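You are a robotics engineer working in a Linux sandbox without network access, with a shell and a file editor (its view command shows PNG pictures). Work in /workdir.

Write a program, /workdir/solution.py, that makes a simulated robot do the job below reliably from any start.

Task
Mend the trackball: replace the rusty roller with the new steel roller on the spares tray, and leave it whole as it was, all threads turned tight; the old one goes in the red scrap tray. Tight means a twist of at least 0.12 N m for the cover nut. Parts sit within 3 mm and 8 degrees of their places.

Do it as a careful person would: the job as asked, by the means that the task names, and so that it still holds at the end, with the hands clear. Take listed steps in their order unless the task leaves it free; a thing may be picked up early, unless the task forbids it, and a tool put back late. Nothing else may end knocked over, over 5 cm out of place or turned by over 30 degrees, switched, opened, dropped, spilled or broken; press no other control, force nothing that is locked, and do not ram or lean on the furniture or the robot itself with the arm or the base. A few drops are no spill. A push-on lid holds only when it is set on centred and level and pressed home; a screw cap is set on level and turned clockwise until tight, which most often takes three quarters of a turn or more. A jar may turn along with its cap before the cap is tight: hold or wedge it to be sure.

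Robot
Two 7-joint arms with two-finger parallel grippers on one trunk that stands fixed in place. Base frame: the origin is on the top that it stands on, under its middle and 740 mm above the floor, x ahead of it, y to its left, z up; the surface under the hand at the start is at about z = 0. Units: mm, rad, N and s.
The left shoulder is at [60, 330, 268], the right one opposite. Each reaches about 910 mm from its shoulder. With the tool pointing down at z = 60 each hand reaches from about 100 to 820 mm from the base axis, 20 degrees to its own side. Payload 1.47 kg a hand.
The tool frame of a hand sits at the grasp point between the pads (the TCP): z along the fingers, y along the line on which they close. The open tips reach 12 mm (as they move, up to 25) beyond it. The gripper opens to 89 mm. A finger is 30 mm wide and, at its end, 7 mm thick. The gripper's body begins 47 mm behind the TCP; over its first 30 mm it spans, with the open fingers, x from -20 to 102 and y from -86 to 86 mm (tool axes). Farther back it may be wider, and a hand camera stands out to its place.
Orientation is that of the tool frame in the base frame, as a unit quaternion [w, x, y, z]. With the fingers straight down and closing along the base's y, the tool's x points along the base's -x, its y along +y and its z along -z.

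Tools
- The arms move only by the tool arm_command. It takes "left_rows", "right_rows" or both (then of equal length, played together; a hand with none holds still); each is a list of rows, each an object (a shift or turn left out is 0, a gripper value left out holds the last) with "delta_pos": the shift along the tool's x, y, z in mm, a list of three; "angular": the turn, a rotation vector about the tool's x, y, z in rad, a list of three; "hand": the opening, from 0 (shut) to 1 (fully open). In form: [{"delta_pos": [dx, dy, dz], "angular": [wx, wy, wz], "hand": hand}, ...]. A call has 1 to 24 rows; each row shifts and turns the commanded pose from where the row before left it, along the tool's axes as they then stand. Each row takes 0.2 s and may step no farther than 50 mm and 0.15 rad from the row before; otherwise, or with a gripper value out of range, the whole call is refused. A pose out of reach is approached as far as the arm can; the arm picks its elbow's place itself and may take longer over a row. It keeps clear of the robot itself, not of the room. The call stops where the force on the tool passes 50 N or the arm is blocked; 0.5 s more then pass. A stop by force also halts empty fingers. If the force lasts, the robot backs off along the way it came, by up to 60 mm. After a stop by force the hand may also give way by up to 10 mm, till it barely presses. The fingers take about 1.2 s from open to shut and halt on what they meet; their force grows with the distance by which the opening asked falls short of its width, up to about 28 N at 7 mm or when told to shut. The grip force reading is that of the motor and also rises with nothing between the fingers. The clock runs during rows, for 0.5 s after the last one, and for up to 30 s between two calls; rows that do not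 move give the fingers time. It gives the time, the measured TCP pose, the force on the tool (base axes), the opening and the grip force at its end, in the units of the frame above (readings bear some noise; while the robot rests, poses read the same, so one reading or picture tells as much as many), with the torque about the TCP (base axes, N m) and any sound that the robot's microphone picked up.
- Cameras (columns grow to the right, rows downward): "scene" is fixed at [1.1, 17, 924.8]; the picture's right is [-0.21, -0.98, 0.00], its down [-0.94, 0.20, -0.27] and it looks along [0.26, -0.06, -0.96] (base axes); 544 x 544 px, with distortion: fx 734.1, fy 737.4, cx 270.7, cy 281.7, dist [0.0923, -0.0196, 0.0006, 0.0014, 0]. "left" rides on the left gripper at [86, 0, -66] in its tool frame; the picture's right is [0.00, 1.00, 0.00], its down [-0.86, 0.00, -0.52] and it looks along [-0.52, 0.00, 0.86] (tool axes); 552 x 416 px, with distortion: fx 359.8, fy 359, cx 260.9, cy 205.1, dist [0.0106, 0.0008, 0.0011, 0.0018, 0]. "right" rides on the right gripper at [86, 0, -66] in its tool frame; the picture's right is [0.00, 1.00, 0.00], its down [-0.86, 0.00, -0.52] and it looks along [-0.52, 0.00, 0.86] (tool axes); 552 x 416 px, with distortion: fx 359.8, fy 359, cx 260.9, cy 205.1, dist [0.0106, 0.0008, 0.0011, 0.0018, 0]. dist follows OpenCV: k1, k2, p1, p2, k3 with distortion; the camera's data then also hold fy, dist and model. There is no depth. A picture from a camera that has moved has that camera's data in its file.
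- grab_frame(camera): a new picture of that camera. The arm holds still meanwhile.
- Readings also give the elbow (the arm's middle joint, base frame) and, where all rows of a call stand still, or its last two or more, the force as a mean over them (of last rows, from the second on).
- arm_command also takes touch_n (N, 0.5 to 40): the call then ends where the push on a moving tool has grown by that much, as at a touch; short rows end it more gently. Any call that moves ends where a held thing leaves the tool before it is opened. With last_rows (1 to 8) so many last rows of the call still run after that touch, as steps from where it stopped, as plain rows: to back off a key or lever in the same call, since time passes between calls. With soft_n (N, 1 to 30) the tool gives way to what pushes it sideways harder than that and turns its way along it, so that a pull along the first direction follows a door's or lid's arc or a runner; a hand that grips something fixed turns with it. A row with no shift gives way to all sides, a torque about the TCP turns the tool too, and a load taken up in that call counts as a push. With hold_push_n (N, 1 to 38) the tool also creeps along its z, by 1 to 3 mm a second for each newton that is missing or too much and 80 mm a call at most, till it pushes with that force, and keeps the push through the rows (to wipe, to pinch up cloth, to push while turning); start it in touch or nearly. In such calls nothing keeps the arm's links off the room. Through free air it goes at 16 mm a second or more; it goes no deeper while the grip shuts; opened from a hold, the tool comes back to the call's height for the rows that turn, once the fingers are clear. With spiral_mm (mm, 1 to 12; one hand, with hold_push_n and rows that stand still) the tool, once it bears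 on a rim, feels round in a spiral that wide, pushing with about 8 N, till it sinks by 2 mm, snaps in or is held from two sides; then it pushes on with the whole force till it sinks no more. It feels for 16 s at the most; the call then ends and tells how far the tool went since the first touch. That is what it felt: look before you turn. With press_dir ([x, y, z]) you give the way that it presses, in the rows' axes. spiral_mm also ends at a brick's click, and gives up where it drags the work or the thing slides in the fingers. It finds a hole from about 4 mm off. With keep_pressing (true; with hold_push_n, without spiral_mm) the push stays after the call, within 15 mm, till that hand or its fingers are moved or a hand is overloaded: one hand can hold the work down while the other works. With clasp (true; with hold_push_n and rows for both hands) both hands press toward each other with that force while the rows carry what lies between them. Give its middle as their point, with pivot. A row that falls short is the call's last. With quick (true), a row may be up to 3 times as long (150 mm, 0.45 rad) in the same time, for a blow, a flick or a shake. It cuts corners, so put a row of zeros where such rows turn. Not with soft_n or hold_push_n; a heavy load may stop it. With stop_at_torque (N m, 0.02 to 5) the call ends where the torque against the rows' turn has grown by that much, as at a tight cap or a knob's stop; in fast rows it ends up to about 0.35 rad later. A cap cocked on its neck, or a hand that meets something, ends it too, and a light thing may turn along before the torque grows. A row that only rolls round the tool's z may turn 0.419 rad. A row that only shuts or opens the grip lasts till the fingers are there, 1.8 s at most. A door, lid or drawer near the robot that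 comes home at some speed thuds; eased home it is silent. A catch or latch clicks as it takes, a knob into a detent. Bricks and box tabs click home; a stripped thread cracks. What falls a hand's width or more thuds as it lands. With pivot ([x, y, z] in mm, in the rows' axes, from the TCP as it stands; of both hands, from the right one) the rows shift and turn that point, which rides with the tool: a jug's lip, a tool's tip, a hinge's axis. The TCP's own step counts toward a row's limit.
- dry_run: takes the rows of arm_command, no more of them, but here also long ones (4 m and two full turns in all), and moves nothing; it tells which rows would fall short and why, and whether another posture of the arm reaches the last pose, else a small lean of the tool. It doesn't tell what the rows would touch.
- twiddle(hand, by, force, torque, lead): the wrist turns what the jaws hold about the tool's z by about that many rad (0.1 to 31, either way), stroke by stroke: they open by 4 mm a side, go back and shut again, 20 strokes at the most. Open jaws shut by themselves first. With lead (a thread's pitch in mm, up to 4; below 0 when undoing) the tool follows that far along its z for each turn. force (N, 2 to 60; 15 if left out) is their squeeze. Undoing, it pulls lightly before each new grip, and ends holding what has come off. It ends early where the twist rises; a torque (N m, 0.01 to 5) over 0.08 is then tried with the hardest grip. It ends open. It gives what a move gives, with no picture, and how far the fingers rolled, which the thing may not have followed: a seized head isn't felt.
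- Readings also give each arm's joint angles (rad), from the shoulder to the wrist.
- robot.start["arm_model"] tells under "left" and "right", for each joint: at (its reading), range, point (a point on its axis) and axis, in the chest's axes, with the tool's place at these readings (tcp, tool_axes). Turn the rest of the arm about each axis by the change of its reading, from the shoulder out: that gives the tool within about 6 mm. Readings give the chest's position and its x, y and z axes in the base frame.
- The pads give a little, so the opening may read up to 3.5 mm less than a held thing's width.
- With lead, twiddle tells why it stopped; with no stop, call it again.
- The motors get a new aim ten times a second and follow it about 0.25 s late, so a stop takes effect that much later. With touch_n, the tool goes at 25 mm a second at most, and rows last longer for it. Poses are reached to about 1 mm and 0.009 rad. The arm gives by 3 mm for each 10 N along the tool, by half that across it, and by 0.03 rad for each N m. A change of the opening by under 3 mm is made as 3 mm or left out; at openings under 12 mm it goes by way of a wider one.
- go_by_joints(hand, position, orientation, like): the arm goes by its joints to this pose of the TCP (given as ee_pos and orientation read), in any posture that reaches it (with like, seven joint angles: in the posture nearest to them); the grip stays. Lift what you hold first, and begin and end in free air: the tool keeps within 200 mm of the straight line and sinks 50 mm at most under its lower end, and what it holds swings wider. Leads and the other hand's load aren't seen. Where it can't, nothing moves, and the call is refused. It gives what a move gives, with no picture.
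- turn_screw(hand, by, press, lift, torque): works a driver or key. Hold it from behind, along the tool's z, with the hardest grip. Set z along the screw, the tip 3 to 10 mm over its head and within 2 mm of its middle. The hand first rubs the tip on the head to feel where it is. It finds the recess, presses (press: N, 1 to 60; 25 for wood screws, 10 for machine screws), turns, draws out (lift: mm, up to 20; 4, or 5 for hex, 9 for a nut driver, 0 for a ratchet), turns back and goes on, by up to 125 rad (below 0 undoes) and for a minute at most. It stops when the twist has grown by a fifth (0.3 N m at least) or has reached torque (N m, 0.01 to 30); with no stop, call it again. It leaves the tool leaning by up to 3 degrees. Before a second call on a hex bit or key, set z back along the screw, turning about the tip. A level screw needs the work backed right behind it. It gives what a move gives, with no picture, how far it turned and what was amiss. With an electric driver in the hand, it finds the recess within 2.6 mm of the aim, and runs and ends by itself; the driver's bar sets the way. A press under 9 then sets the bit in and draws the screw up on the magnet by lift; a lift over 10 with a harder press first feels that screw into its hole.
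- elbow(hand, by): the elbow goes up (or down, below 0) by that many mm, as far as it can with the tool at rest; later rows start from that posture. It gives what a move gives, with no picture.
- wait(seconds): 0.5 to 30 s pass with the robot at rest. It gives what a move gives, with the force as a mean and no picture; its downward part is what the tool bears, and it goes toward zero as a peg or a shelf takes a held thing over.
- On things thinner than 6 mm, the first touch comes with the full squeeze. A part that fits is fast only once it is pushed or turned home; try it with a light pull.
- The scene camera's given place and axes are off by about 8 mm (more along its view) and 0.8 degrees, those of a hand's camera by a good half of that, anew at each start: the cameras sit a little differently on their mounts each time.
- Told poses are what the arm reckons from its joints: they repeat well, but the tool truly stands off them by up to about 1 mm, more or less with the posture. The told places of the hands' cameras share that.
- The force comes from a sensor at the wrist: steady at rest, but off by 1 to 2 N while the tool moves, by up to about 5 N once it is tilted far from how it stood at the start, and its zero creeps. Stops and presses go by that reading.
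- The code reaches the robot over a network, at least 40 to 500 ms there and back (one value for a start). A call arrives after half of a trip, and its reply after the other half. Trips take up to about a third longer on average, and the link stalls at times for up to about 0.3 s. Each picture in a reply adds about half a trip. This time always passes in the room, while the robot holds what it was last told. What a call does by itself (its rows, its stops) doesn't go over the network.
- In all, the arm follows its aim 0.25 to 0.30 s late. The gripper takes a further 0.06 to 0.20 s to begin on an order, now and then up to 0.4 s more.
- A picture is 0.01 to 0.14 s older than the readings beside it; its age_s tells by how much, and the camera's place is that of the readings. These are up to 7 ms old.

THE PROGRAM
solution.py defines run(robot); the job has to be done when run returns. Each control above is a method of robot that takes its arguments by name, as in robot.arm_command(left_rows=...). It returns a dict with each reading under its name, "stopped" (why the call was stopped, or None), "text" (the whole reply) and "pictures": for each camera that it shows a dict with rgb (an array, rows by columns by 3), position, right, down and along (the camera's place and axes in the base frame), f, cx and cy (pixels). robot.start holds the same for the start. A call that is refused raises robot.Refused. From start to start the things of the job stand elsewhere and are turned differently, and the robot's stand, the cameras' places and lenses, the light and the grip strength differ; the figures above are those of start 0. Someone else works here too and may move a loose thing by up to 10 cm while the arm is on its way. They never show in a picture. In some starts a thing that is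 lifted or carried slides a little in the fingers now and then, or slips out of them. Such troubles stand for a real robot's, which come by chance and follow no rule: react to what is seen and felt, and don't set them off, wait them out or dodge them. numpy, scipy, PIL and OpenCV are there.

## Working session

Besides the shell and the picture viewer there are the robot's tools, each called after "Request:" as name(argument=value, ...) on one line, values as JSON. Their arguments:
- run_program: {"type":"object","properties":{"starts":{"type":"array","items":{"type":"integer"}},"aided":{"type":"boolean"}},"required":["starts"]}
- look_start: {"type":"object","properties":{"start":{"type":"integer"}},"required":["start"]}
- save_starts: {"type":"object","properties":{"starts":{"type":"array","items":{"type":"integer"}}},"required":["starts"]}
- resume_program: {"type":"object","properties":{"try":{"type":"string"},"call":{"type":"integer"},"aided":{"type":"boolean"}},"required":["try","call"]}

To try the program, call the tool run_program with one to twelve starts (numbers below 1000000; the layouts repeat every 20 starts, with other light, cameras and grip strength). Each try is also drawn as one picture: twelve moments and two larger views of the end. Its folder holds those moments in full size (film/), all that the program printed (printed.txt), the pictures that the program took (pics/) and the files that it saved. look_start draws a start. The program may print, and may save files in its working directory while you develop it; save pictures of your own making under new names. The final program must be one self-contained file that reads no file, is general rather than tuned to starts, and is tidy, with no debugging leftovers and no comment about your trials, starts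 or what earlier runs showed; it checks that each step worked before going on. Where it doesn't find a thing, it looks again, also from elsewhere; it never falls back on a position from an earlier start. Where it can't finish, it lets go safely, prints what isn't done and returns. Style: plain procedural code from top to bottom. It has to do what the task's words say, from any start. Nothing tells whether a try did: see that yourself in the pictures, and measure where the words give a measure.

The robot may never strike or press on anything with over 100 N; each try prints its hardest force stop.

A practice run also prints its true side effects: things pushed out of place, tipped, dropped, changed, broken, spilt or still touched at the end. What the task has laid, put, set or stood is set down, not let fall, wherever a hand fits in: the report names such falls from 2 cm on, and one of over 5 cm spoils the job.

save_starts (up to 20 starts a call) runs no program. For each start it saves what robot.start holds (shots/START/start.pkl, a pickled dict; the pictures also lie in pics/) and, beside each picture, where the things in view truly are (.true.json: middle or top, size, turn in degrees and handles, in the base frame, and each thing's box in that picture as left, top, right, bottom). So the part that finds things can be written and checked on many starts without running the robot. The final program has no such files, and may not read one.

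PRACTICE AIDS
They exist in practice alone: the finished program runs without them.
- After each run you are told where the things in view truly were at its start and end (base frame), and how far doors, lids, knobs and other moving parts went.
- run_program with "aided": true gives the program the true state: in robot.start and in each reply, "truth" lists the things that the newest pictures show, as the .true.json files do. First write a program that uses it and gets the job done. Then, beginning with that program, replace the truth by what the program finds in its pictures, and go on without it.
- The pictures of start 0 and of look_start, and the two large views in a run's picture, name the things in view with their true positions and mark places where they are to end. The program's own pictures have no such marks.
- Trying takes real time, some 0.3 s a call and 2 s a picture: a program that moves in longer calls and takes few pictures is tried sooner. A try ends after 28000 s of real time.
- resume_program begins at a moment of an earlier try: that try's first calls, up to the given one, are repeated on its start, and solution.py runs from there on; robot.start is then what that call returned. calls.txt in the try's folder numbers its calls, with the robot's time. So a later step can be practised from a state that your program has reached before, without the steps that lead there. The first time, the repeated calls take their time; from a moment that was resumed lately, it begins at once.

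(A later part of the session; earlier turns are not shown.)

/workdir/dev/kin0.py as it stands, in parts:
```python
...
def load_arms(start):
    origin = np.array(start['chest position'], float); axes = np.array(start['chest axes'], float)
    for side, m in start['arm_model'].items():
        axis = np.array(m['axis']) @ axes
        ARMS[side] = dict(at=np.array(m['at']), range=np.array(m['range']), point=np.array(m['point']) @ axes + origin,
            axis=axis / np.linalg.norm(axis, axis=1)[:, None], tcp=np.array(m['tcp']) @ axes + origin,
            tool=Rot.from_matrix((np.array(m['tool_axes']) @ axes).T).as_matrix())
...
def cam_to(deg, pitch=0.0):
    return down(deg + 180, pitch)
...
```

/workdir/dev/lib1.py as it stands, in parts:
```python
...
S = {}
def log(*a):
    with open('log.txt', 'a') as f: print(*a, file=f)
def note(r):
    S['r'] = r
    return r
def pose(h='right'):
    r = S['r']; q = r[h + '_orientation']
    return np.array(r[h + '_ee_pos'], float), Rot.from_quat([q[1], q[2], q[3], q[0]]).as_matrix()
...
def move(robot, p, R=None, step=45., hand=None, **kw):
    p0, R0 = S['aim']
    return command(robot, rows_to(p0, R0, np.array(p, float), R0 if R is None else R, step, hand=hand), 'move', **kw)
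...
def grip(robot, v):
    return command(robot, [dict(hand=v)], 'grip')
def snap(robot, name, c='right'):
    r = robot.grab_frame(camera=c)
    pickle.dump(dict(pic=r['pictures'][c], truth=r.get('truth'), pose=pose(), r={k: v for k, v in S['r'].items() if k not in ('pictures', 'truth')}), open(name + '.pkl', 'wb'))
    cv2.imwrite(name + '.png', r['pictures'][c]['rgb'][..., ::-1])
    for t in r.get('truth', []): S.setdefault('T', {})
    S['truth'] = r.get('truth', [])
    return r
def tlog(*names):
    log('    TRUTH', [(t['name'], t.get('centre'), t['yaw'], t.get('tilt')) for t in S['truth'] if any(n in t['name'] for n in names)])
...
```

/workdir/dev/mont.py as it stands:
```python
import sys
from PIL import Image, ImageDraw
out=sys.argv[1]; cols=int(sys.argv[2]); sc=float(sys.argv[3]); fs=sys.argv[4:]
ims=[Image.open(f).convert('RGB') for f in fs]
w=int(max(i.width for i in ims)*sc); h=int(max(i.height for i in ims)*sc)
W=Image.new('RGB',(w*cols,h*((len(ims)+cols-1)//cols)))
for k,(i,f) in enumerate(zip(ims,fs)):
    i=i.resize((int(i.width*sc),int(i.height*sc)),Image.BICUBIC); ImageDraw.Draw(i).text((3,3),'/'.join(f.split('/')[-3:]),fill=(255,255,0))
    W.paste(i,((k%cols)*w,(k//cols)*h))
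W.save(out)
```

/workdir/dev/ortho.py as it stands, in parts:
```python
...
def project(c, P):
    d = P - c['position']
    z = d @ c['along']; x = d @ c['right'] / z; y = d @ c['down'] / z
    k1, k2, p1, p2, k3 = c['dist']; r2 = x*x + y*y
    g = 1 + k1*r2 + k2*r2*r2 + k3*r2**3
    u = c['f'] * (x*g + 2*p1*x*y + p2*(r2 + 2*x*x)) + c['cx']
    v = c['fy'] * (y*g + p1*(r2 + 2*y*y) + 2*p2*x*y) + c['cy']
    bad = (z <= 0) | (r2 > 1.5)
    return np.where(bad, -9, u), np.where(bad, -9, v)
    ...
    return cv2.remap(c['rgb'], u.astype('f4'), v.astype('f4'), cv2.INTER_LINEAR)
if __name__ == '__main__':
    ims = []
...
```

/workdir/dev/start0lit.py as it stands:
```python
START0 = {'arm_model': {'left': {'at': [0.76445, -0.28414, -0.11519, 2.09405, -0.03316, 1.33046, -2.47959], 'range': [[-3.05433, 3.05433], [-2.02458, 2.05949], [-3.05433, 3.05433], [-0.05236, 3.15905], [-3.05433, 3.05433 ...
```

View /workdir/pics/m1.png

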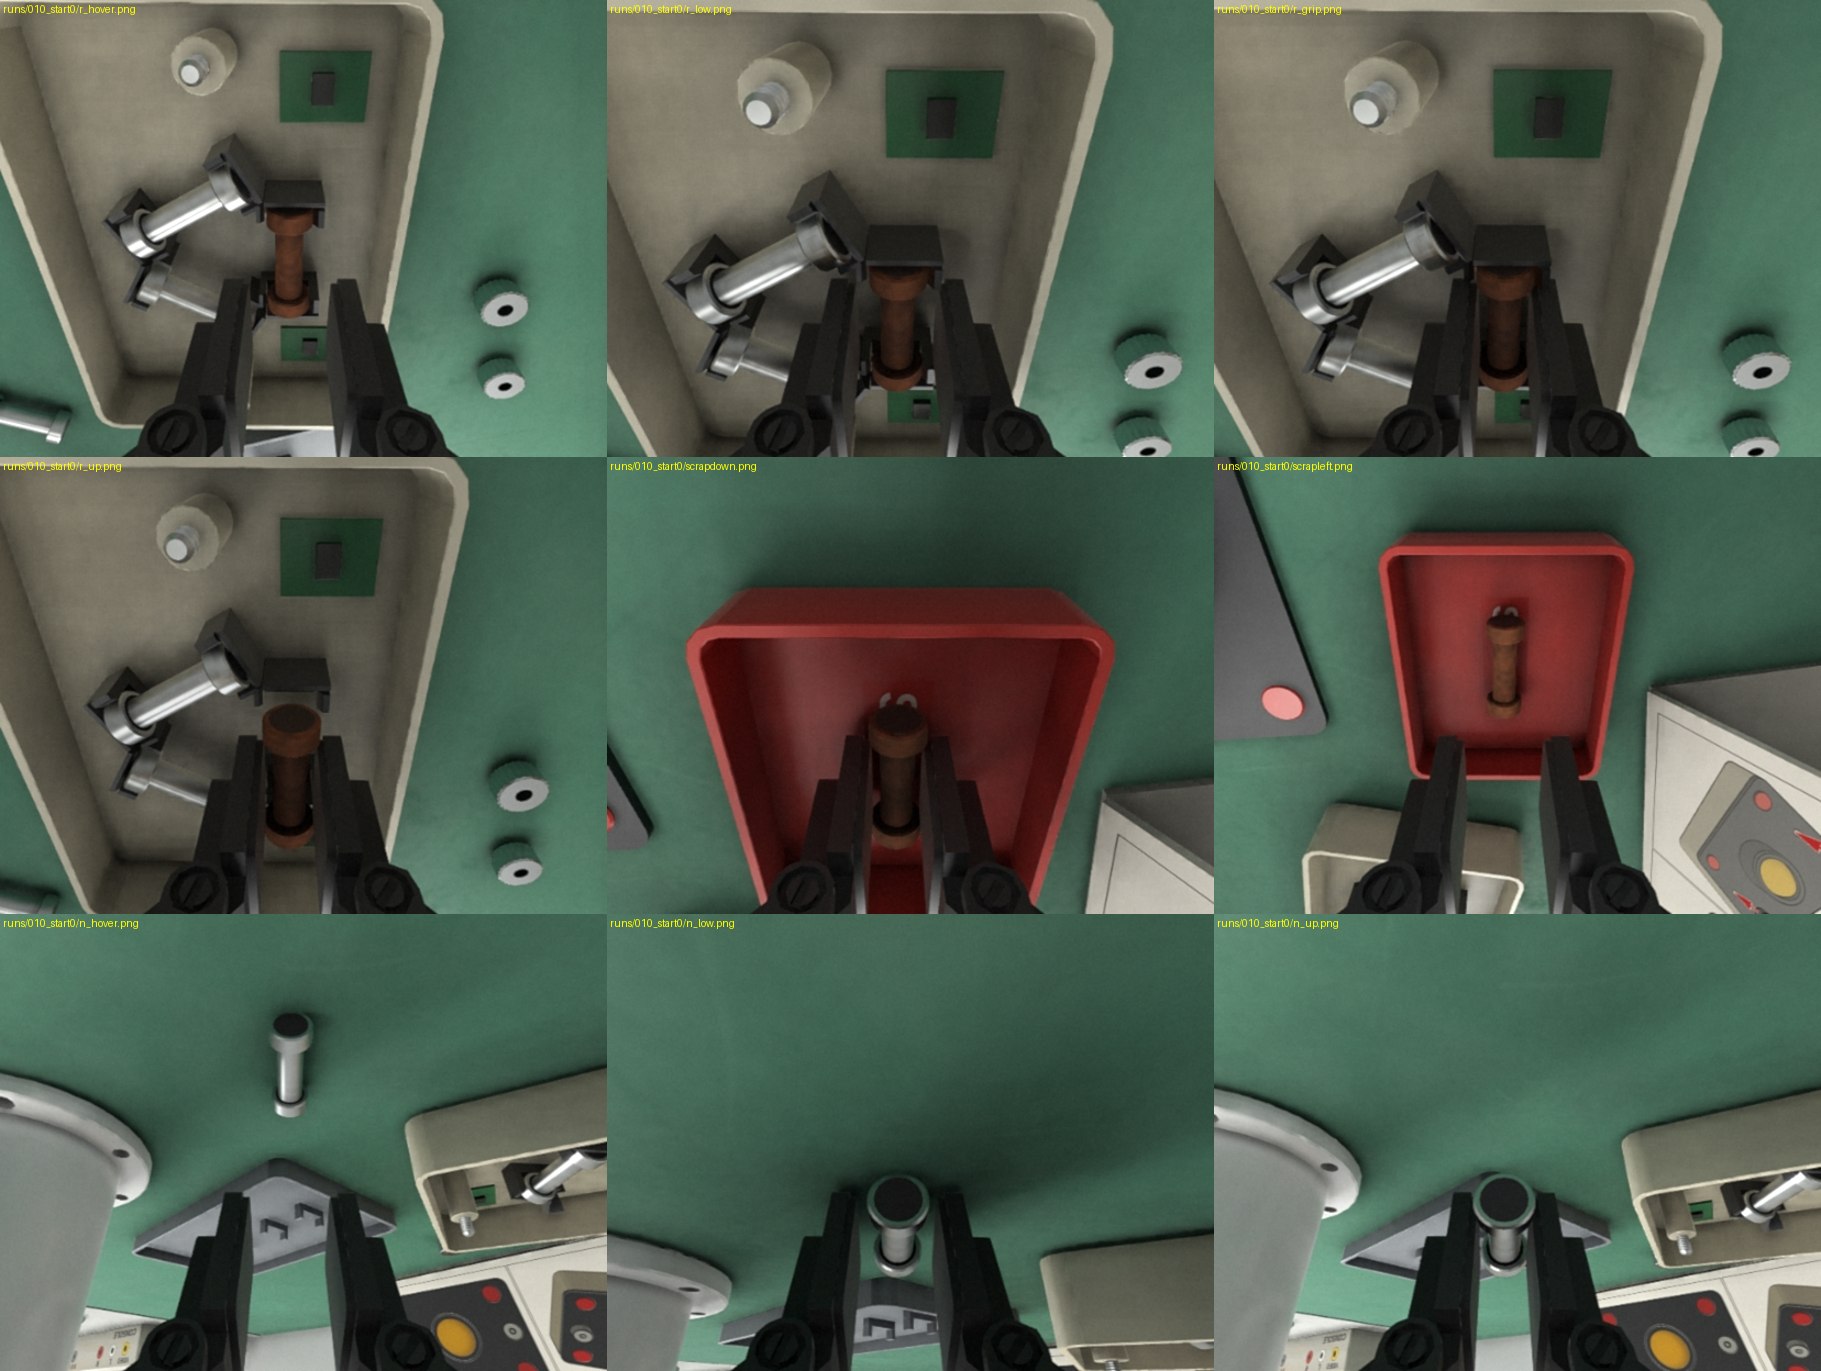

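```bash
cd /workdir; cat > dev/e9.py <<'E'
def put(robot, p, R, z0, z1, opening, tag):
    move(robot, [p[0], p[1], S['aim'][0][2]], R, step=30)
    move(robot, [p[0], p[1], z0], R, step=25)
    move(robot, [p[0], p[1], z1], R, step=1.0, touch_n=1.5)
    snap(robot, tag + 'down')
    grip(robot, opening)
    move(robot, [p[0], p[1], 100], R, step=25)
    snap(robot, tag + 'left'); tlog('roller')
def run(robot):
    note(robot.arm_command(right_rows=[{}])); load_arms(START0)
    S['aim'] = pose()
    put(robot, (140, -50), cam_to(74, -25), 38, 26, 0.26, 'stage')
    t = [t for t in S['truth'] if t['name'] == 'steel roller' and t['centre'][2] < 10][0]
    N = np.array(t['centre'], float); hd = t['yaw'] % 180
    R = cam_to(hd)
    move(robot, N * [1, 1, 0] + [0, 0, 70], R); snap(robot, 's_hover')
    move(robot, N * [1, 1, 0] + [0, 0, 29], R, step=5, touch_n=3); snap(robot, 's_low'); grip(robot, 0); snap(robot, 's_grip'); tlog('roller')
    move(robot, N * [1, 1, 0] + [0, 0, 90], R, step=10); snap(robot, 's_up')
    R = cam_to(74); P = np.array([270, -104, 0.]); ax = R[:, 0]; sd = R[:, 1]
    move(robot, P + [0, 0, 90], R); snap(robot, 'i_hover'); tlog('roller')
    for a, b in [(3, 0), (2, 0), (1, 0), (-3, 0), (-2, 0), (-1, 0), (0, 3), (0, -3), (0, 0)]:
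        G = P + a * ax + b * sd
        move(robot, G + [0, 0, 62], R, step=10)
        log('TRY', a, b)
        move(robot, G + [0, 0, 40], R, step=1, touch_n=1.5); snap(robot, f'i_{a}_{b}'); tlog('roller', 'case')
        log('   offset', R.T @ (pose()[0] - P))
        if (a, b) != (0, 0): move(robot, S['aim'][0] * [1, 1, 0] + [0, 0, 62], R, step=5)
    grip(robot, 0.26); move(robot, P + [0, 0, 75], R, step=10); snap(robot, 'i_left'); tlog('roller', 'case')
E
cat dev/lib1.py dev/kin0.py dev/start0lit.py dev/e9.py > solution.py; tail -3 runs/010_start0/calls.txt
```

```text
184 292.2 s grab_frame
185 294.1 s arm_command
186 294.1 s grab_frame
```

Request:
resume_program(try="010_start0", call=186, aided=true)

```text
start 0: the program ran to its end; ended at 359 s after 56 calls; force stops 0; side effects: none; picture: runs/011_start0/film.png
truly, at the start (base frame, mm): trackball case middle [248.0, -97.0, 22.0], turned -106.0 degrees; steel roller middle [100.0, -177.0, 8.0], turned 139.0 degrees; ball middle [248.0, -97.0, 41.0], turned -106.0 degrees; trackball cover middle [248.0, -97.0, 46.0], turned -106.0 degrees; cover nut middle [266.0, -32.0, 44.0], turned -106.0 degrees; cover nut middle [230.0, -163.0, 44.0], turned -106.0 degrees; red scrap tray top [323.0, 87.0, 4.0], turned 86.0 degrees; scrap tray middle [323.0, 87.0, 12.0], turned -94.0 degrees; leaflet middle [506.0, -133.0, 133.0], turned -84.0 degrees; spares tray middle [224.0, -320.0, 8.0], turned -84.0 degrees
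truly, at the end (base frame, mm): trackball case middle [248.0, -98.0, 22.0], turned -106.0 degrees; steel roller middle [270.0, -104.0, 22.0], turned 74.0 degrees; steel roller middle [242.0, -75.0, 22.0], turned 14.0 degrees; steel roller middle [231.0, -114.0, 22.0], turned 134.0 degrees; ball middle [172.0, 135.0, 36.0], turned -90.0 degrees; trackball cover middle [172.0, 135.0, 12.0], turned -90.0 degrees; cover nut middle [350.0, -162.0, 6.0], turned 0.0 degrees; cover nut middle [350.0, -213.0, 6.0], turned -89.0 degrees; rusty roller middle [323.0, 87.0, 12.0], turned -95.0 degrees; red scrap tray top [323.0, 87.0, 4.0], turned 86.0 degrees; scrap tray middle [323.0, 87.0, 12.0], turned -94.0 degrees; leaflet middle [506.0, -133.0, 133.0], turned -84.0 degrees; spares tray middle [224.0, -320.0, 8.0], turned -84.0 degrees
```

```bash
cd /workdir; R=runs/011_start0; cut -c1-250 $R/log.txt | sed "s/('steel roller', \[2[34].*//" ; python dev/mont.py pics/m1.png 3 1.1 $R/s_hover.png $R/s_up.png $R/i_hover.png $R/i_3_0.png $R/i_-3_0.png $R/i_0_3.png $R/i_0_0.png $R/i_left.png
```

```text
297.4 move: p [140.8 -50.1  87.9] aim-p [-0.8  0.1 -0.3] [-5.  4.  5.] F [0.4, -0.3, -0.4] T [0.04, 0.04, -0.01] gap 15.7 27.4  
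298.4 move: p [140.9 -50.1  38.5] aim-p [-0.9  0.1 -0.5] [-1.  4.  2.] F [0.2, -0.3, 0.2] T [0.07, 0.02, 0.0] gap 15.7 27.5  
301.4 move: p [140.5 -49.7  29.6] aim-p [0. 0. 0.] [0. 0. 0.] F [0.3, 0.4, 0.5] T [-0.01, 0.04, 0.0] gap 15.7 27.6 stopped in row 12 (right hand): the force on the tool changed by as mu 
302.7 grip: p [140.5 -49.8  29.6] aim-p [0.  0.1 0. ] [0. 0. 0.] F [0.3, 0.1, 0.6] T [-0.02, 0.03, 0.01] gap 23.7 0.1  
303.9 move: p [140.6 -49.9 100.3] aim-p [-0.6 -0.1 -0.3] [-2. -4.  2.] F [0.4, 0.3, 0.6] T [-0.01, 0.04, -0.01] gap 23.7 0.0  
    TRUTH [('steel roller', [138.0, -59.0, 8.0], 75.0, 0), 
305.4 move: p [138.2 -58.8  70.6] aim-p [-0.2 -0.2 -0.6] [ 0. -0. -2.] F [0.3, 0.3, 0.0] T [-0.06, 0.05, 0.0] gap 23.7 0.0  
308.0 move: p [138.3 -58.5  28.5] aim-p [-0.3 -0.5  0.5] [ 3. -0. -2.] F [0.3, 0.3, 0.4] T [-0.04, 0.04, 0.01] gap 23.7 0.0  
309.6 grip: p [138.3 -58.4  28.9] aim-p [-0.3 -0.6  0.1] [ 3. -0. -2.] F [0.0, 0.6, 1.2] T [-0.01, 0.03, 0.02] gap 9.9 28.4  
    TRUTH [('steel roller', [138.0, -59.0, 8.0], 75.0, 1), 
311.7 move: p [138.  -59.7  89.8] aim-p [0.  0.7 0.2] [ 3. -0. -2.] F [0.3, -0.2, -0.1] T [0.05, 0.03, 0.0] gap 9.9 28.1  
314.0 move: p [ 269.1 -103.2   89.2] aim-p [ 0.9 -0.8  0.8] [ 1. -4. -4.] F [0.3, 0.2, 0.0] T [-0.02, 0.04, 0.01] gap 9.9 27.6  
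    TRUTH [('steel roller', [269.0, -104.0, 68.0], 74.0, 1), 
315.3 move: p [ 270.  -101.    61.1] aim-p [ 0.8 -0.1  0.9] [ 1. -4. -4.] F [0.3, 0.1, -0.1] T [-0.01, 0.04, 0.01] gap 9.9 27.6  
TRY 3 0
317.7 move: p [ 270.4 -100.2   54.9] aim-p [0. 0. 0.] [0. 0. 0.] F [0.1, -0.1, 0.5] T [0.01, 0.04, 0.0] gap 9.9 27.7 stopped in row 9 (right hand): the force on the tool changed by as muc 
    TRUTH [('trackball case', [248.0, -98.0, 22.0], -106.0, 0), ('steel roller', [270.0, -101.0, 34.0], 74.0, 1), 
   offset [  3.763  -0.663 -54.9  ]
319.9 move: p [ 270.7 -101.5   61.7] aim-p [-0.3  1.3  0.3] [1. 6. 5.] F [0.3, 0.1, 0.0] T [-0.02, 0.04, 0.0] gap 9.9 27.6  
320.7 move: p [ 270.3 -102.5   61.4] aim-p [0.3 0.4 0.6] [1. 6. 5.] F [0.3, 0.0, -0.2] T [-0.01, 0.05, -0.01] gap 9.9 28.1  
TRY 2 0
323.6 move: p [ 270.6 -103.5   52.1] aim-p [0. 0. 0.] [0. 0. 0.] F [0.2, 0.2, 0.2] T [-0.02, 0.02, 0.0] gap 9.9 27.7 stopped in row 12 (right hand): the force on the tool changed by as mu 
    TRUTH [('trackball case', [248.0, -98.0, 22.0], -106.0, 0), ('steel roller', [271.0, -104.0, 31.0], 74.0, 1), 
   offset [  0.646   0.439 -52.1  ]
324.7 move: p [ 271.  -102.6   63. ] aim-p [-0.4 -0.9 -1. ] [-0. -3. -3.] F [0.2, 0.2, -0.2] T [-0.03, 0.03, 0.01] gap 9.9 27.5  
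325.5 move: p [ 271.  -102.3   62.1] aim-p [-0.7 -0.7 -0.1] [ 1. -4. -3.] F [0.2, 0.3, 0.0] T [-0.03, 0.03, 0.0] gap 9.9 27.9  
TRY 1 0
328.2 move: p [ 270.7 -102.8   53.3] aim-p [0. 0. 0.] [0. 0. 0.] F [0.2, -0.2, 0.1] T [-0.01, 0.05, -0.01] gap 9.9 28.1 stopped in row 11 (right hand): the force on the tool changed by as mu 
    TRUTH [('trackball case', [248.0, -98.0, 22.0], -106.0, 0), ('steel roller', [270.0, -103.0, 32.0], 74.0, 1), 
   offset [  1.346   0.342 -53.3  ]
329.4 move: p [ 271.1 -102.3   62.2] aim-p [-0.4 -0.5 -0.2] [-1.  2.  2.] F [0.7, 0.4, -0.1] T [-0.06, 0.08, 0.01] gap 9.9 28.4  
330.2 move: p [ 269.1 -106.5   62. ] aim-p [ 0.1 -0.4  0. ] [-1.  2.  2.] F [0.3, 0.0, -0.1] T [0.0, 0.05, 0.0] gap 9.9 28.2  
TRY -3 0
332.6 move: p [ 269.2 -106.4   54.6] aim-p [0. 0. 0.] [0. 0. 0.] F [0.3, 0.1, 0.6] T [-0.02, 0.06, 0.0] gap 9.9 28.0 stopped in row 9 (right hand): the force on the tool changed by as muc 
    TRUTH [('trackball case', [248.0, -98.0, 22.0], -106.0, 0), ('steel roller', [269.0, -107.0, 34.0], 74.0, 1), 
   offset [ -2.528  -0.107 -54.6  ]
333.8 move: p [ 268.8 -106.8   62.5] aim-p [ 0.4  0.4 -0.5] [-1.  2.  2.] F [0.5, 0.0, -0.2] T [0.0, 0.07, -0.01] gap 9.9 27.8  
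334.6 move: p [ 269.2 -105.9   62.2] aim-p [ 0.2 -0.  -0.2] [-1.  2.  2.] F [0.3, 0.1, -0.1] T [-0.01, 0.04, 0.0] gap 9.9 27.5  
TRY -2 0
337.1 move: p [ 269.4 -105.8   54.9] aim-p [0. 0. 0.] [0. 0. 0.] F [0.4, 0.1, 0.5] T [-0.02, 0.07, 0.01] gap 9.9 28.2 stopped in row 10 (right hand): the force on the tool changed by as mu 
    TRUTH [('trackball case', [248.0, -98.0, 22.0], -106.0, 0), ('steel roller', [269.0, -106.0, 34.0], 74.0, 1), 
   offset [ -1.896  -0.081 -54.9  ]
338.2 move: p [ 268.9 -106.1   61.8] aim-p [0.5 0.3 0.2] [-1.  2.  2.] F [0.4, -0.1, -0.1] T [0.01, 0.06, -0.01] gap 9.9 27.8  
339.0 move: p [ 269.4 -105.1   61.5] aim-p [0.3 0.1 0.5] [-1.  2.  2.] F [0.3, 0.2, 0.0] T [-0.02, 0.05, -0.01] gap 9.9 28.3  
TRY -1 0
341.7 move: p [ 270.2 -104.4   53.1] aim-p [0. 0. 0.] [0. 0. 0.] F [0.6, 0.7, 0.5] T [-0.03, 0.06, 0.0] gap 9.9 27.6 stopped in row 11 (right hand): the force on the tool changed by as mu 
    TRUTH [('trackball case', [248.0, -98.0, 22.0], -106.0, 0), ('steel roller', [270.0, -105.0, 32.0], 74.0, 1), 
   offset [ -0.329   0.303 -53.1  ]
342.9 move: p [ 269.9 -105.1   62.1] aim-p [ 0.3  0.7 -0.1] [ 7.  0. -8.] F [0.6, 0.2, -0.1] T [-0.04, 0.08, 0.01] gap 9.9 27.7  
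343.7 move: p [ 272.2 -105.5   61.6] aim-p [0.7 0.7 0.4] [ 7.  0. -8.] F [0.6, 0.1, -0.2] T [-0.02, 0.1, 0.0] gap 9.9 27.6  
TRY 0 3
346.7 move: p [ 272.8 -104.9   52.7] aim-p [0. 0. 0.] [0. 0. 0.] F [1.0, 1.0, 0.3] T [0.0, 0.08, 0.01] gap 9.9 27.7 stopped in row 12 (right hand): the force on the tool changed by as mu 
    TRUTH [('trackball case', [248.0, -98.0, 22.0], -106.0, 0), ('steel roller', [272.0, -106.0, 32.0], 74.0, 1), 
   offset [ -0.093   2.94  -52.7  ]
347.8 move: p [ 272.5 -105.3   61.8] aim-p [0.3 0.4 0.2] [-4. -5.  0.] F [0.5, 0.2, -0.2] T [-0.03, 0.07, 0.0] gap 9.9 27.5  
348.6 move: p [ 267.  -104.5   62.4] aim-p [ 0.1  1.3 -0.4] [-4. -5.  2.] F [0.6, 0.1, 0.0] T [-0.01, 0.09, 0.0] gap 9.9 27.8  
TRY 0 -3
351.8 move: p [ 267.4 -103.4   52.5] aim-p [0. 0. 0.] [0. 0. 0.] F [0.4, 0.5, 0.0] T [-0.01, 0.05, -0.01] gap 9.9 28.1 stopped in row 13 (right hand): the force on the tool changed by as mu 
    TRUTH [('trackball case', [248.0, -98.0, 22.0], -106.0, 0), ('steel roller', [267.0, -104.0, 32.0], 74.0, 1), 
   offset [ -0.14   -2.665 -52.5  ]
352.9 move: p [ 266.9 -104.2   61.5] aim-p [0.5 0.8 0.5] [-1.  2.  2.] F [0.5, 0.2, -0.1] T [-0.02, 0.07, 0.0] gap 9.9 27.7  
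353.7 move: p [ 269.2 -104.7   62.2] aim-p [ 0.8  0.7 -0.2] [-1.  2.  2.] F [0.4, 0.1, 0.0] T [0.0, 0.05, -0.01] gap 9.9 28.0  
TRY 0 0
356.7 move: p [ 269.5 -103.9   51.6] aim-p [0. 0. 0.] [0. 0. 0.] F [0.9, 1.6, 0.2] T [0.01, 0.05, 0.0] gap 9.9 27.5 stopped in row 12 (right hand): the force on the tool changed by as mu 
    TRUTH [('trackball case', [248.0, -98.0, 22.0], -106.0, 0), ('steel roller', [269.0, -105.0, 31.0], 74.0, 1), 
   offset [ -0.042  -0.508 -51.6  ]
358.0 grip: p [ 269.4 -104.    51.5] aim-p [0.1 0.1 0.1] [0. 0. 0.] F [0.5, 0.2, 0.3] T [-0.03, 0.06, -0.01] gap 22.7 0.0  
359.2 move: p [ 269.6 -104.3   74.9] aim-p [0.4 0.3 0.1] [5. 4. 0.] F [0.4, 0.0, 0.2] T [0.0, 0.06, -0.01] gap 22.7 0.2  
    TRUTH [('trackball case', [248.0, -98.0, 22.0], -106.0, 0), ('steel roller', [270.0, -104.0, 22.0], 74.0, 15), 
```

View /workdir/pics/m1.png

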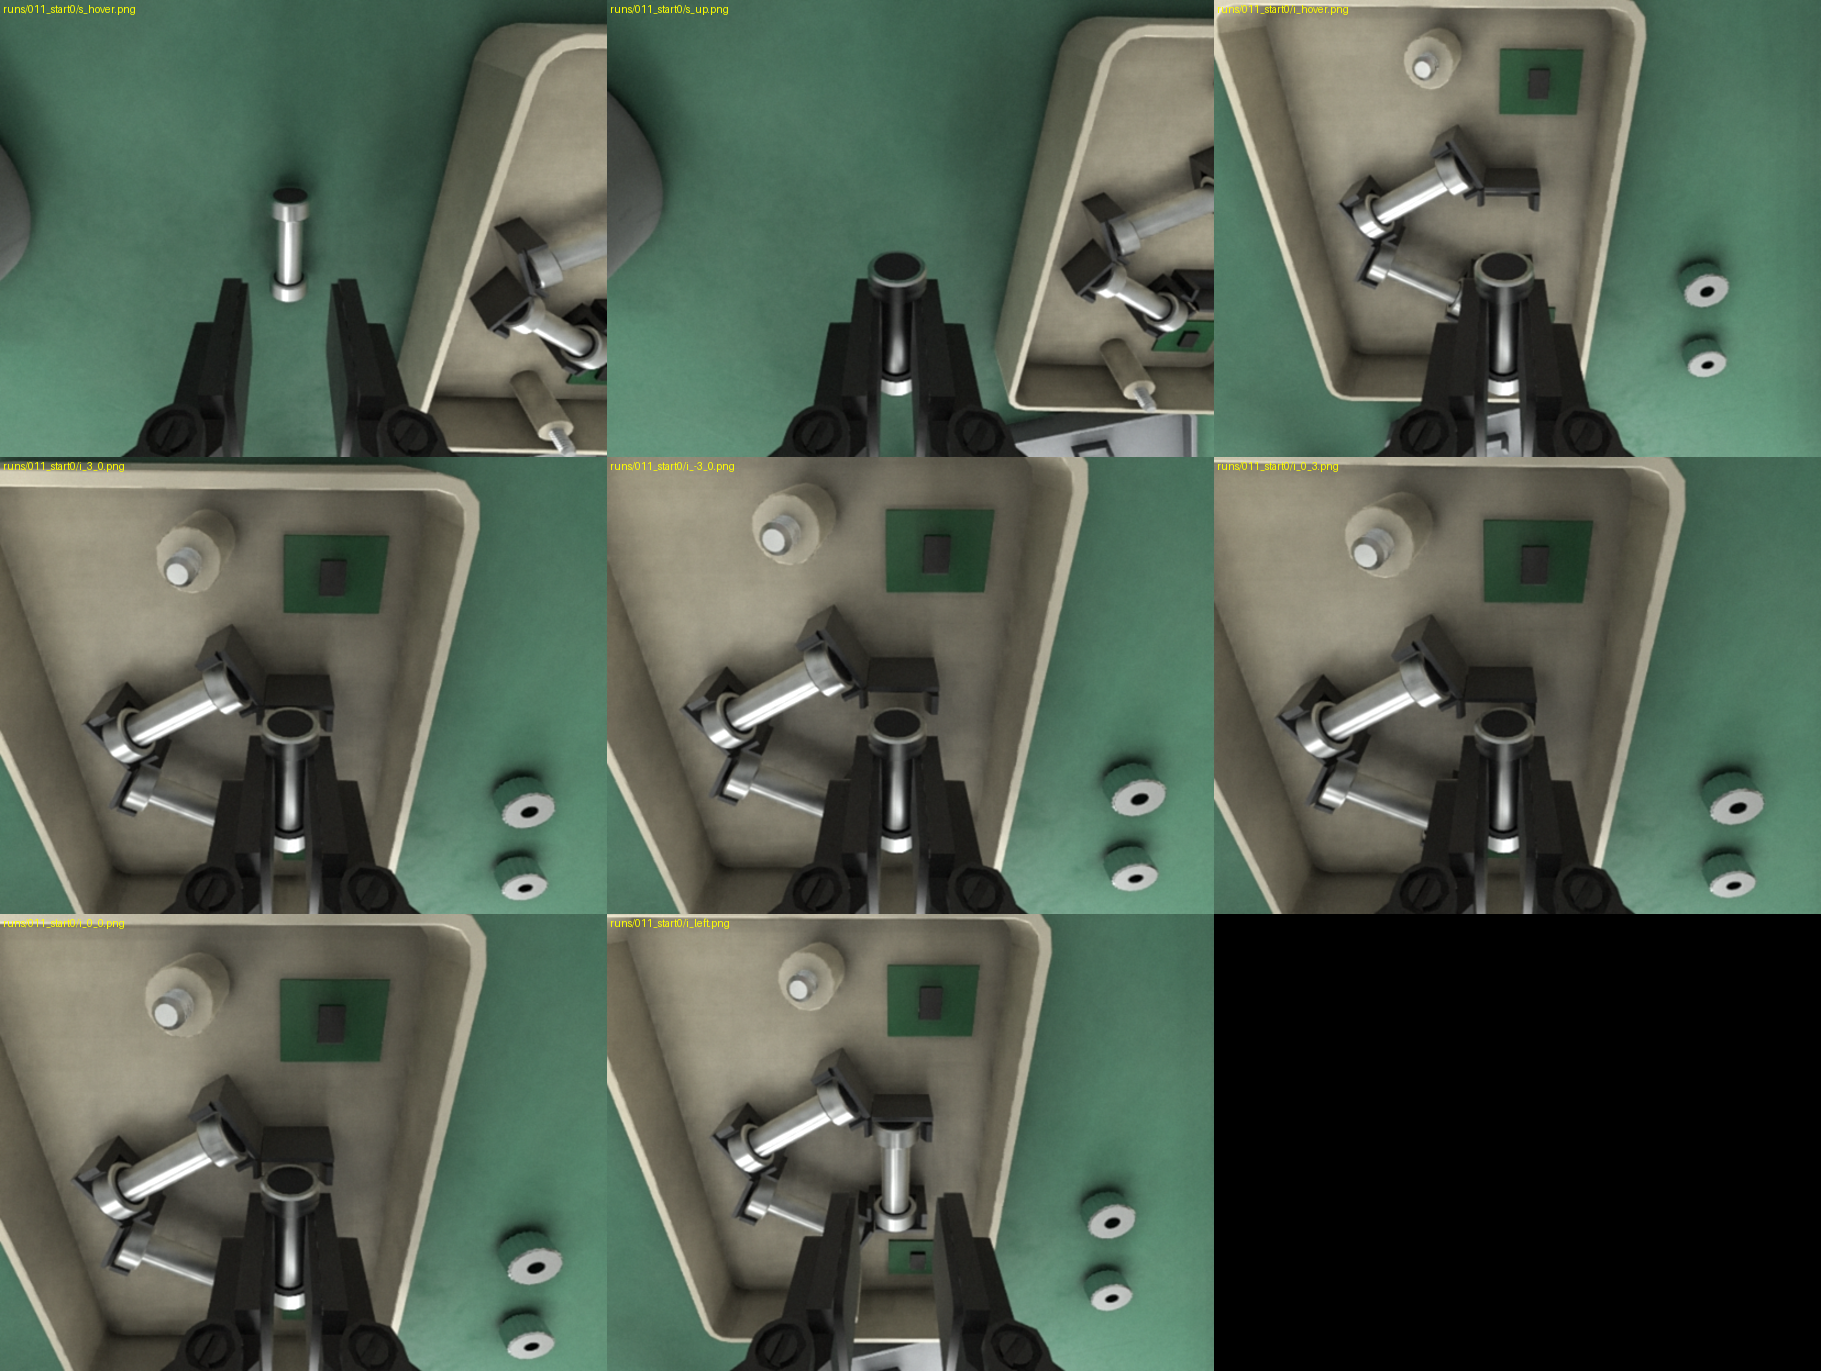

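```bash
cd /workdir; cat > dev/t3.py <<'E'
import sys; sys.path.insert(0,'dev')
from ortho import *
def rect(f, c, yaw, z, half=(45,45), s=0.1):
    d=pickle.load(open(f,'rb')); cam=d['pic']
    for k in ('position','right','down','along'): cam[k]=np.array(cam[k],float)
    a=np.radians(yaw); ex=np.array([np.cos(a),np.sin(a),0]); ey=np.array([np.sin(a),-np.cos(a),0])
    V,U=np.meshgrid(np.arange(-half[1],half[1],s),np.arange(-half[0],half[0],s),indexing='ij')
    P=np.array([c[0],c[1],z])+U[...,None]*ex+V[...,None]*ey
    u,v=project(cam,P)
    im=cv2.remap(cam['rgb'],u.astype('f4'),v.astype('f4'),cv2.INTER_CUBIC)
    im=(255*(im/255.)**0.6).astype('u1')
    for k in range(-40,41,5):
        x=int((k+half[0])/s); y=int((k+half[1])/s)
        cv2.line(im,(x,0),(x,10 if k%10 else 20),(255,255,0),1); cv2.line(im,(0,y),(10 if k%10 else 20,y),(255,255,0),1)
        if k%10==0: cv2.putText(im,str(k),(x+2,32),0,.4,(255,255,0)); cv2.putText(im,str(k),(22,y+4),0,.4,(255,255,0))
    return im
if __name__=='__main__':
    W=np.vstack([np.hstack([rect('runs/009_start0/in3.pkl',(256,-100),74,26),rect('runs/009_start0/in1.pkl',(256,-100),74,26)]),np.hstack([rect('runs/011_start0/i_hover.pkl',(256,-100),74,26),rect('runs/011_start0/i_left.pkl',(256,-100),74,26)])])
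    cv2.imwrite('pics/m1.png',W[...,::-1])
E
python dev/t3.py
```

```text
(no output)
```

View /workdir/pics/m1.png

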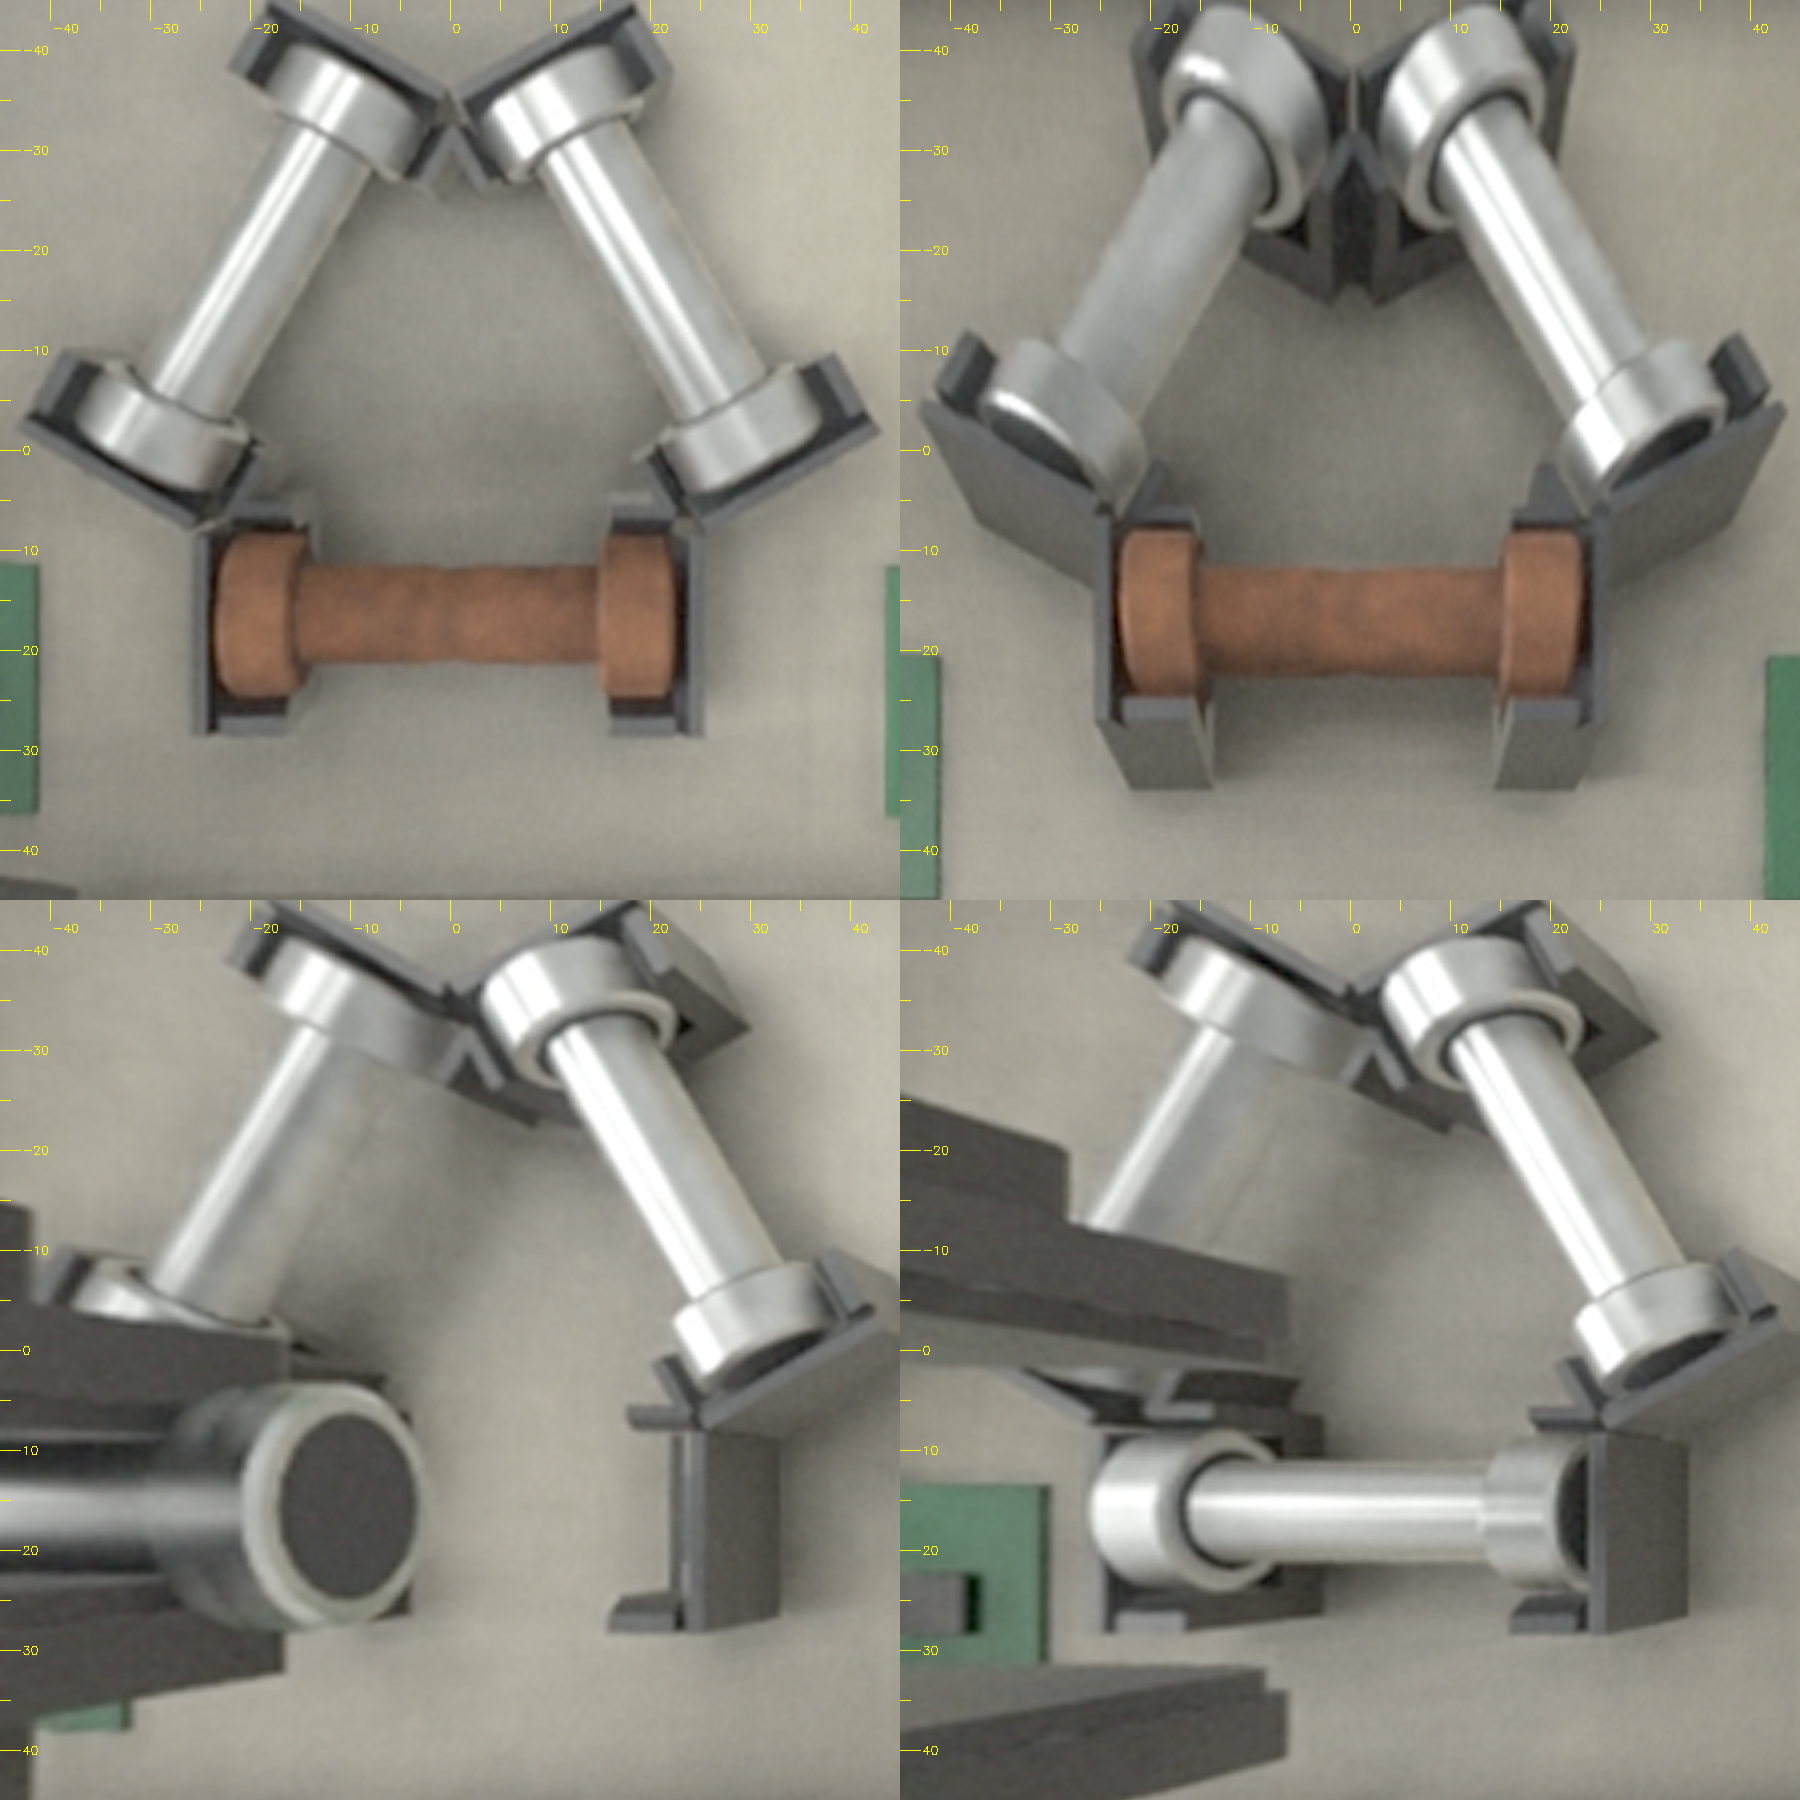

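```bash
cd /workdir; cat > dev/e10.py <<'E'
def run(robot):
    note(robot.arm_command(right_rows=[{}])); load_arms(START0)
    S['aim'] = pose()
    R = cam_to(74); P = np.array([270, -104, 0.]); ax = R[:, 0]; sd = R[:, 1]
    for a, b in [(1, 0), (0, 0), (-1, 0), (0.5, 0)]:
        G = P + a * ax + b * sd
        move(robot, G + [0, 0, 58], R, step=10)
        log('TRY', a, b)
        for z in range(54, 41, -2):
            r = move(robot, G + [0, 0, z], R, step=1)
            log('   offset', R.T @ (pose()[0] - P), 'F', R.T @ np.array(r['right_wrist_force']))
            if abs(r['right_wrist_force'][2]) > 8: break
        snap(robot, f'i_{a}_{b}'); tlog('roller', 'case')
        move(robot, S['aim'][0] * [1, 1, 0] + [0, 0, 58], R, step=5)
E
cat dev/lib1.py dev/kin0.py dev/start0lit.py dev/e10.py > solution.py; tail -8 runs/011_start0/calls.txt
```

```text
235 351.8 s grab_frame
236 352.9 s arm_command
237 353.7 s arm_command
238 356.7 s arm_command
239 356.7 s grab_frame
240 358.0 s arm_command
241 359.2 s arm_command
242 359.3 s grab_frame
```

Request:
resume_program(try="011_start0", call=237, aided=true)

```text
start 0: the program ran to its end; ended at 390 s after 38 calls; force stops 0; side effects: tb roller is still touched; picture: runs/012_start0/film.png
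truly, at the start (base frame, mm): trackball case middle [248.0, -97.0, 22.0], turned -106.0 degrees; steel roller middle [100.0, -177.0, 8.0], turned 139.0 degrees; ball middle [248.0, -97.0, 41.0], turned -106.0 degrees; trackball cover middle [248.0, -97.0, 46.0], turned -106.0 degrees; cover nut middle [266.0, -32.0, 44.0], turned -106.0 degrees; cover nut middle [230.0, -163.0, 44.0], turned -106.0 degrees; red scrap tray top [323.0, 87.0, 4.0], turned 86.0 degrees; scrap tray middle [323.0, 87.0, 12.0], turned -94.0 degrees; leaflet middle [506.0, -133.0, 133.0], turned -84.0 degrees; spares tray middle [224.0, -320.0, 8.0], turned -84.0 degrees
truly, at the end (base frame, mm): trackball case middle [248.0, -98.0, 22.0], turned -106.0 degrees; steel roller middle [270.0, -104.0, 39.0], turned 74.0 degrees; steel roller middle [242.0, -75.0, 22.0], turned 14.0 degrees; steel roller middle [231.0, -114.0, 22.0], turned 134.0 degrees; ball middle [172.0, 135.0, 36.0], turned -90.0 degrees; trackball cover middle [172.0, 135.0, 12.0], turned -90.0 degrees; cover nut middle [350.0, -162.0, 6.0], turned 0.0 degrees; cover nut middle [350.0, -213.0, 6.0], turned -89.0 degrees; rusty roller middle [323.0, 87.0, 12.0], turned -95.0 degrees; red scrap tray top [323.0, 87.0, 4.0], turned 86.0 degrees; scrap tray middle [323.0, 87.0, 12.0], turned -94.0 degrees; spares tray middle [224.0, -320.0, 8.0], turned -84.0 degrees; leaflet middle [506.0, -133.0, 133.0], turned -84.0 degrees
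```

```bash
cd /workdir; R=runs/012_start0; grep -v move $R/log.txt | cut -c1-190
```

```text
TRY 1 0
   offset [  1.031   0.329 -54.2  ] F [-0.522  0.358 -1.   ]
   offset [  0.838   0.384 -52.4  ] F [-0.975  0.592 -1.5  ]
   offset [  0.33    0.426 -50.2  ] F [-3.268  0.937 -2.8  ]
   offset [  0.55    0.467 -48.8  ] F [-3.996  0.938 -4.   ]
   offset [  0.275   0.233 -47.8  ] F [-4.972  0.073 -6.3  ]
   offset [ -0.041   0.22  -46.4  ] F [-5.893  0.129 -7.8  ]
   offset [ -0.206   0.371 -45.8  ] F [ -7.212  -0.845 -12.5  ]
    TRUTH [('trackball case', [248.0, -98.0, 22.0], -106.0, 0), ('steel roller', [270.0, -105.0, 27.0], 74.0, 13), ('steel roller', [242.0, -75.0, 22.0], 14.0, 0), ('steel roller', [231.0, -
TRY 0 0
   offset [  0.536   0.054 -53.9  ] F [0.399 0.302 0.   ]
   offset [ -0.233   0.275 -52.4  ] F [ 0.275  0.233 -0.1  ]
   offset [ -0.11    0.344 -49.9  ] F [ 0.399  0.302 -0.1  ]
   offset [ -0.013   0.316 -48.4  ] F [ 0.357 -0.206 -0.2  ]
   offset [  0.11    0.385 -46.2  ] F [ 0.151  0.165 -0.3  ]
   offset [  0.014   0.412 -45.9  ] F [-1.992 -0.781 -6.3  ]
   offset [  0.014   0.412 -45.9  ] F [ -4.191  -1.919 -12.   ]
    TRUTH [('trackball case', [248.0, -98.0, 22.0], -106.0, 0), ('steel roller', [270.0, -105.0, 27.0], 74.0, 13), ('steel roller', [242.0, -75.0, 22.0], 14.0, 0), ('steel roller', [231.0, -
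TRY -1 0
   offset [ -1.346   0.386 -54.2  ] F [0.33  0.426 0.   ]
   offset [ -1.497   0.221 -51.8  ] F [0.303 0.329 0.2  ]
   offset [ -1.277   0.262 -51.7  ] F [-0.591 -0.247 -3.1  ]
   offset [ -1.154   0.331 -51.6  ] F [-2.625 -1.536 -8.8  ]
    TRUTH [('trackball case', [248.0, -98.0, 22.0], -106.0, 0), ('steel roller', [270.0, -106.0, 33.0], 74.0, 13), ('steel roller', [242.0, -75.0, 22.0], 14.0, 0), ('steel roller', [231.0, -
TRY 0.5 0
   offset [  0.262   0.549 -54.   ] F [0.399 0.302 0.1  ]
   offset [  0.399   0.302 -52.3  ] F [0.399 0.302 0.   ]
   offset [  0.426   0.398 -49.6  ] F [0.399 0.302 0.1  ]
   offset [  0.687   0.219 -48.2  ] F [ 0.288 -0.083  0.1  ]
   offset [  0.303   0.329 -46.6  ] F [-1.36  -0.026 -2.   ]
   offset [ -0.137   0.247 -45.9  ] F [-2.679 -0.272 -5.   ]
   offset [ -0.041   0.22  -45.9  ] F [ -7.075  -1.092 -13.   ]
    TRUTH [('trackball case', [248.0, -98.0, 22.0], -106.0, 0), ('steel roller', [270.0, -105.0, 27.0], 74.0, 13), ('steel roller', [242.0, -75.0, 22.0], 14.0, 0), ('steel roller', [231.0, -
```

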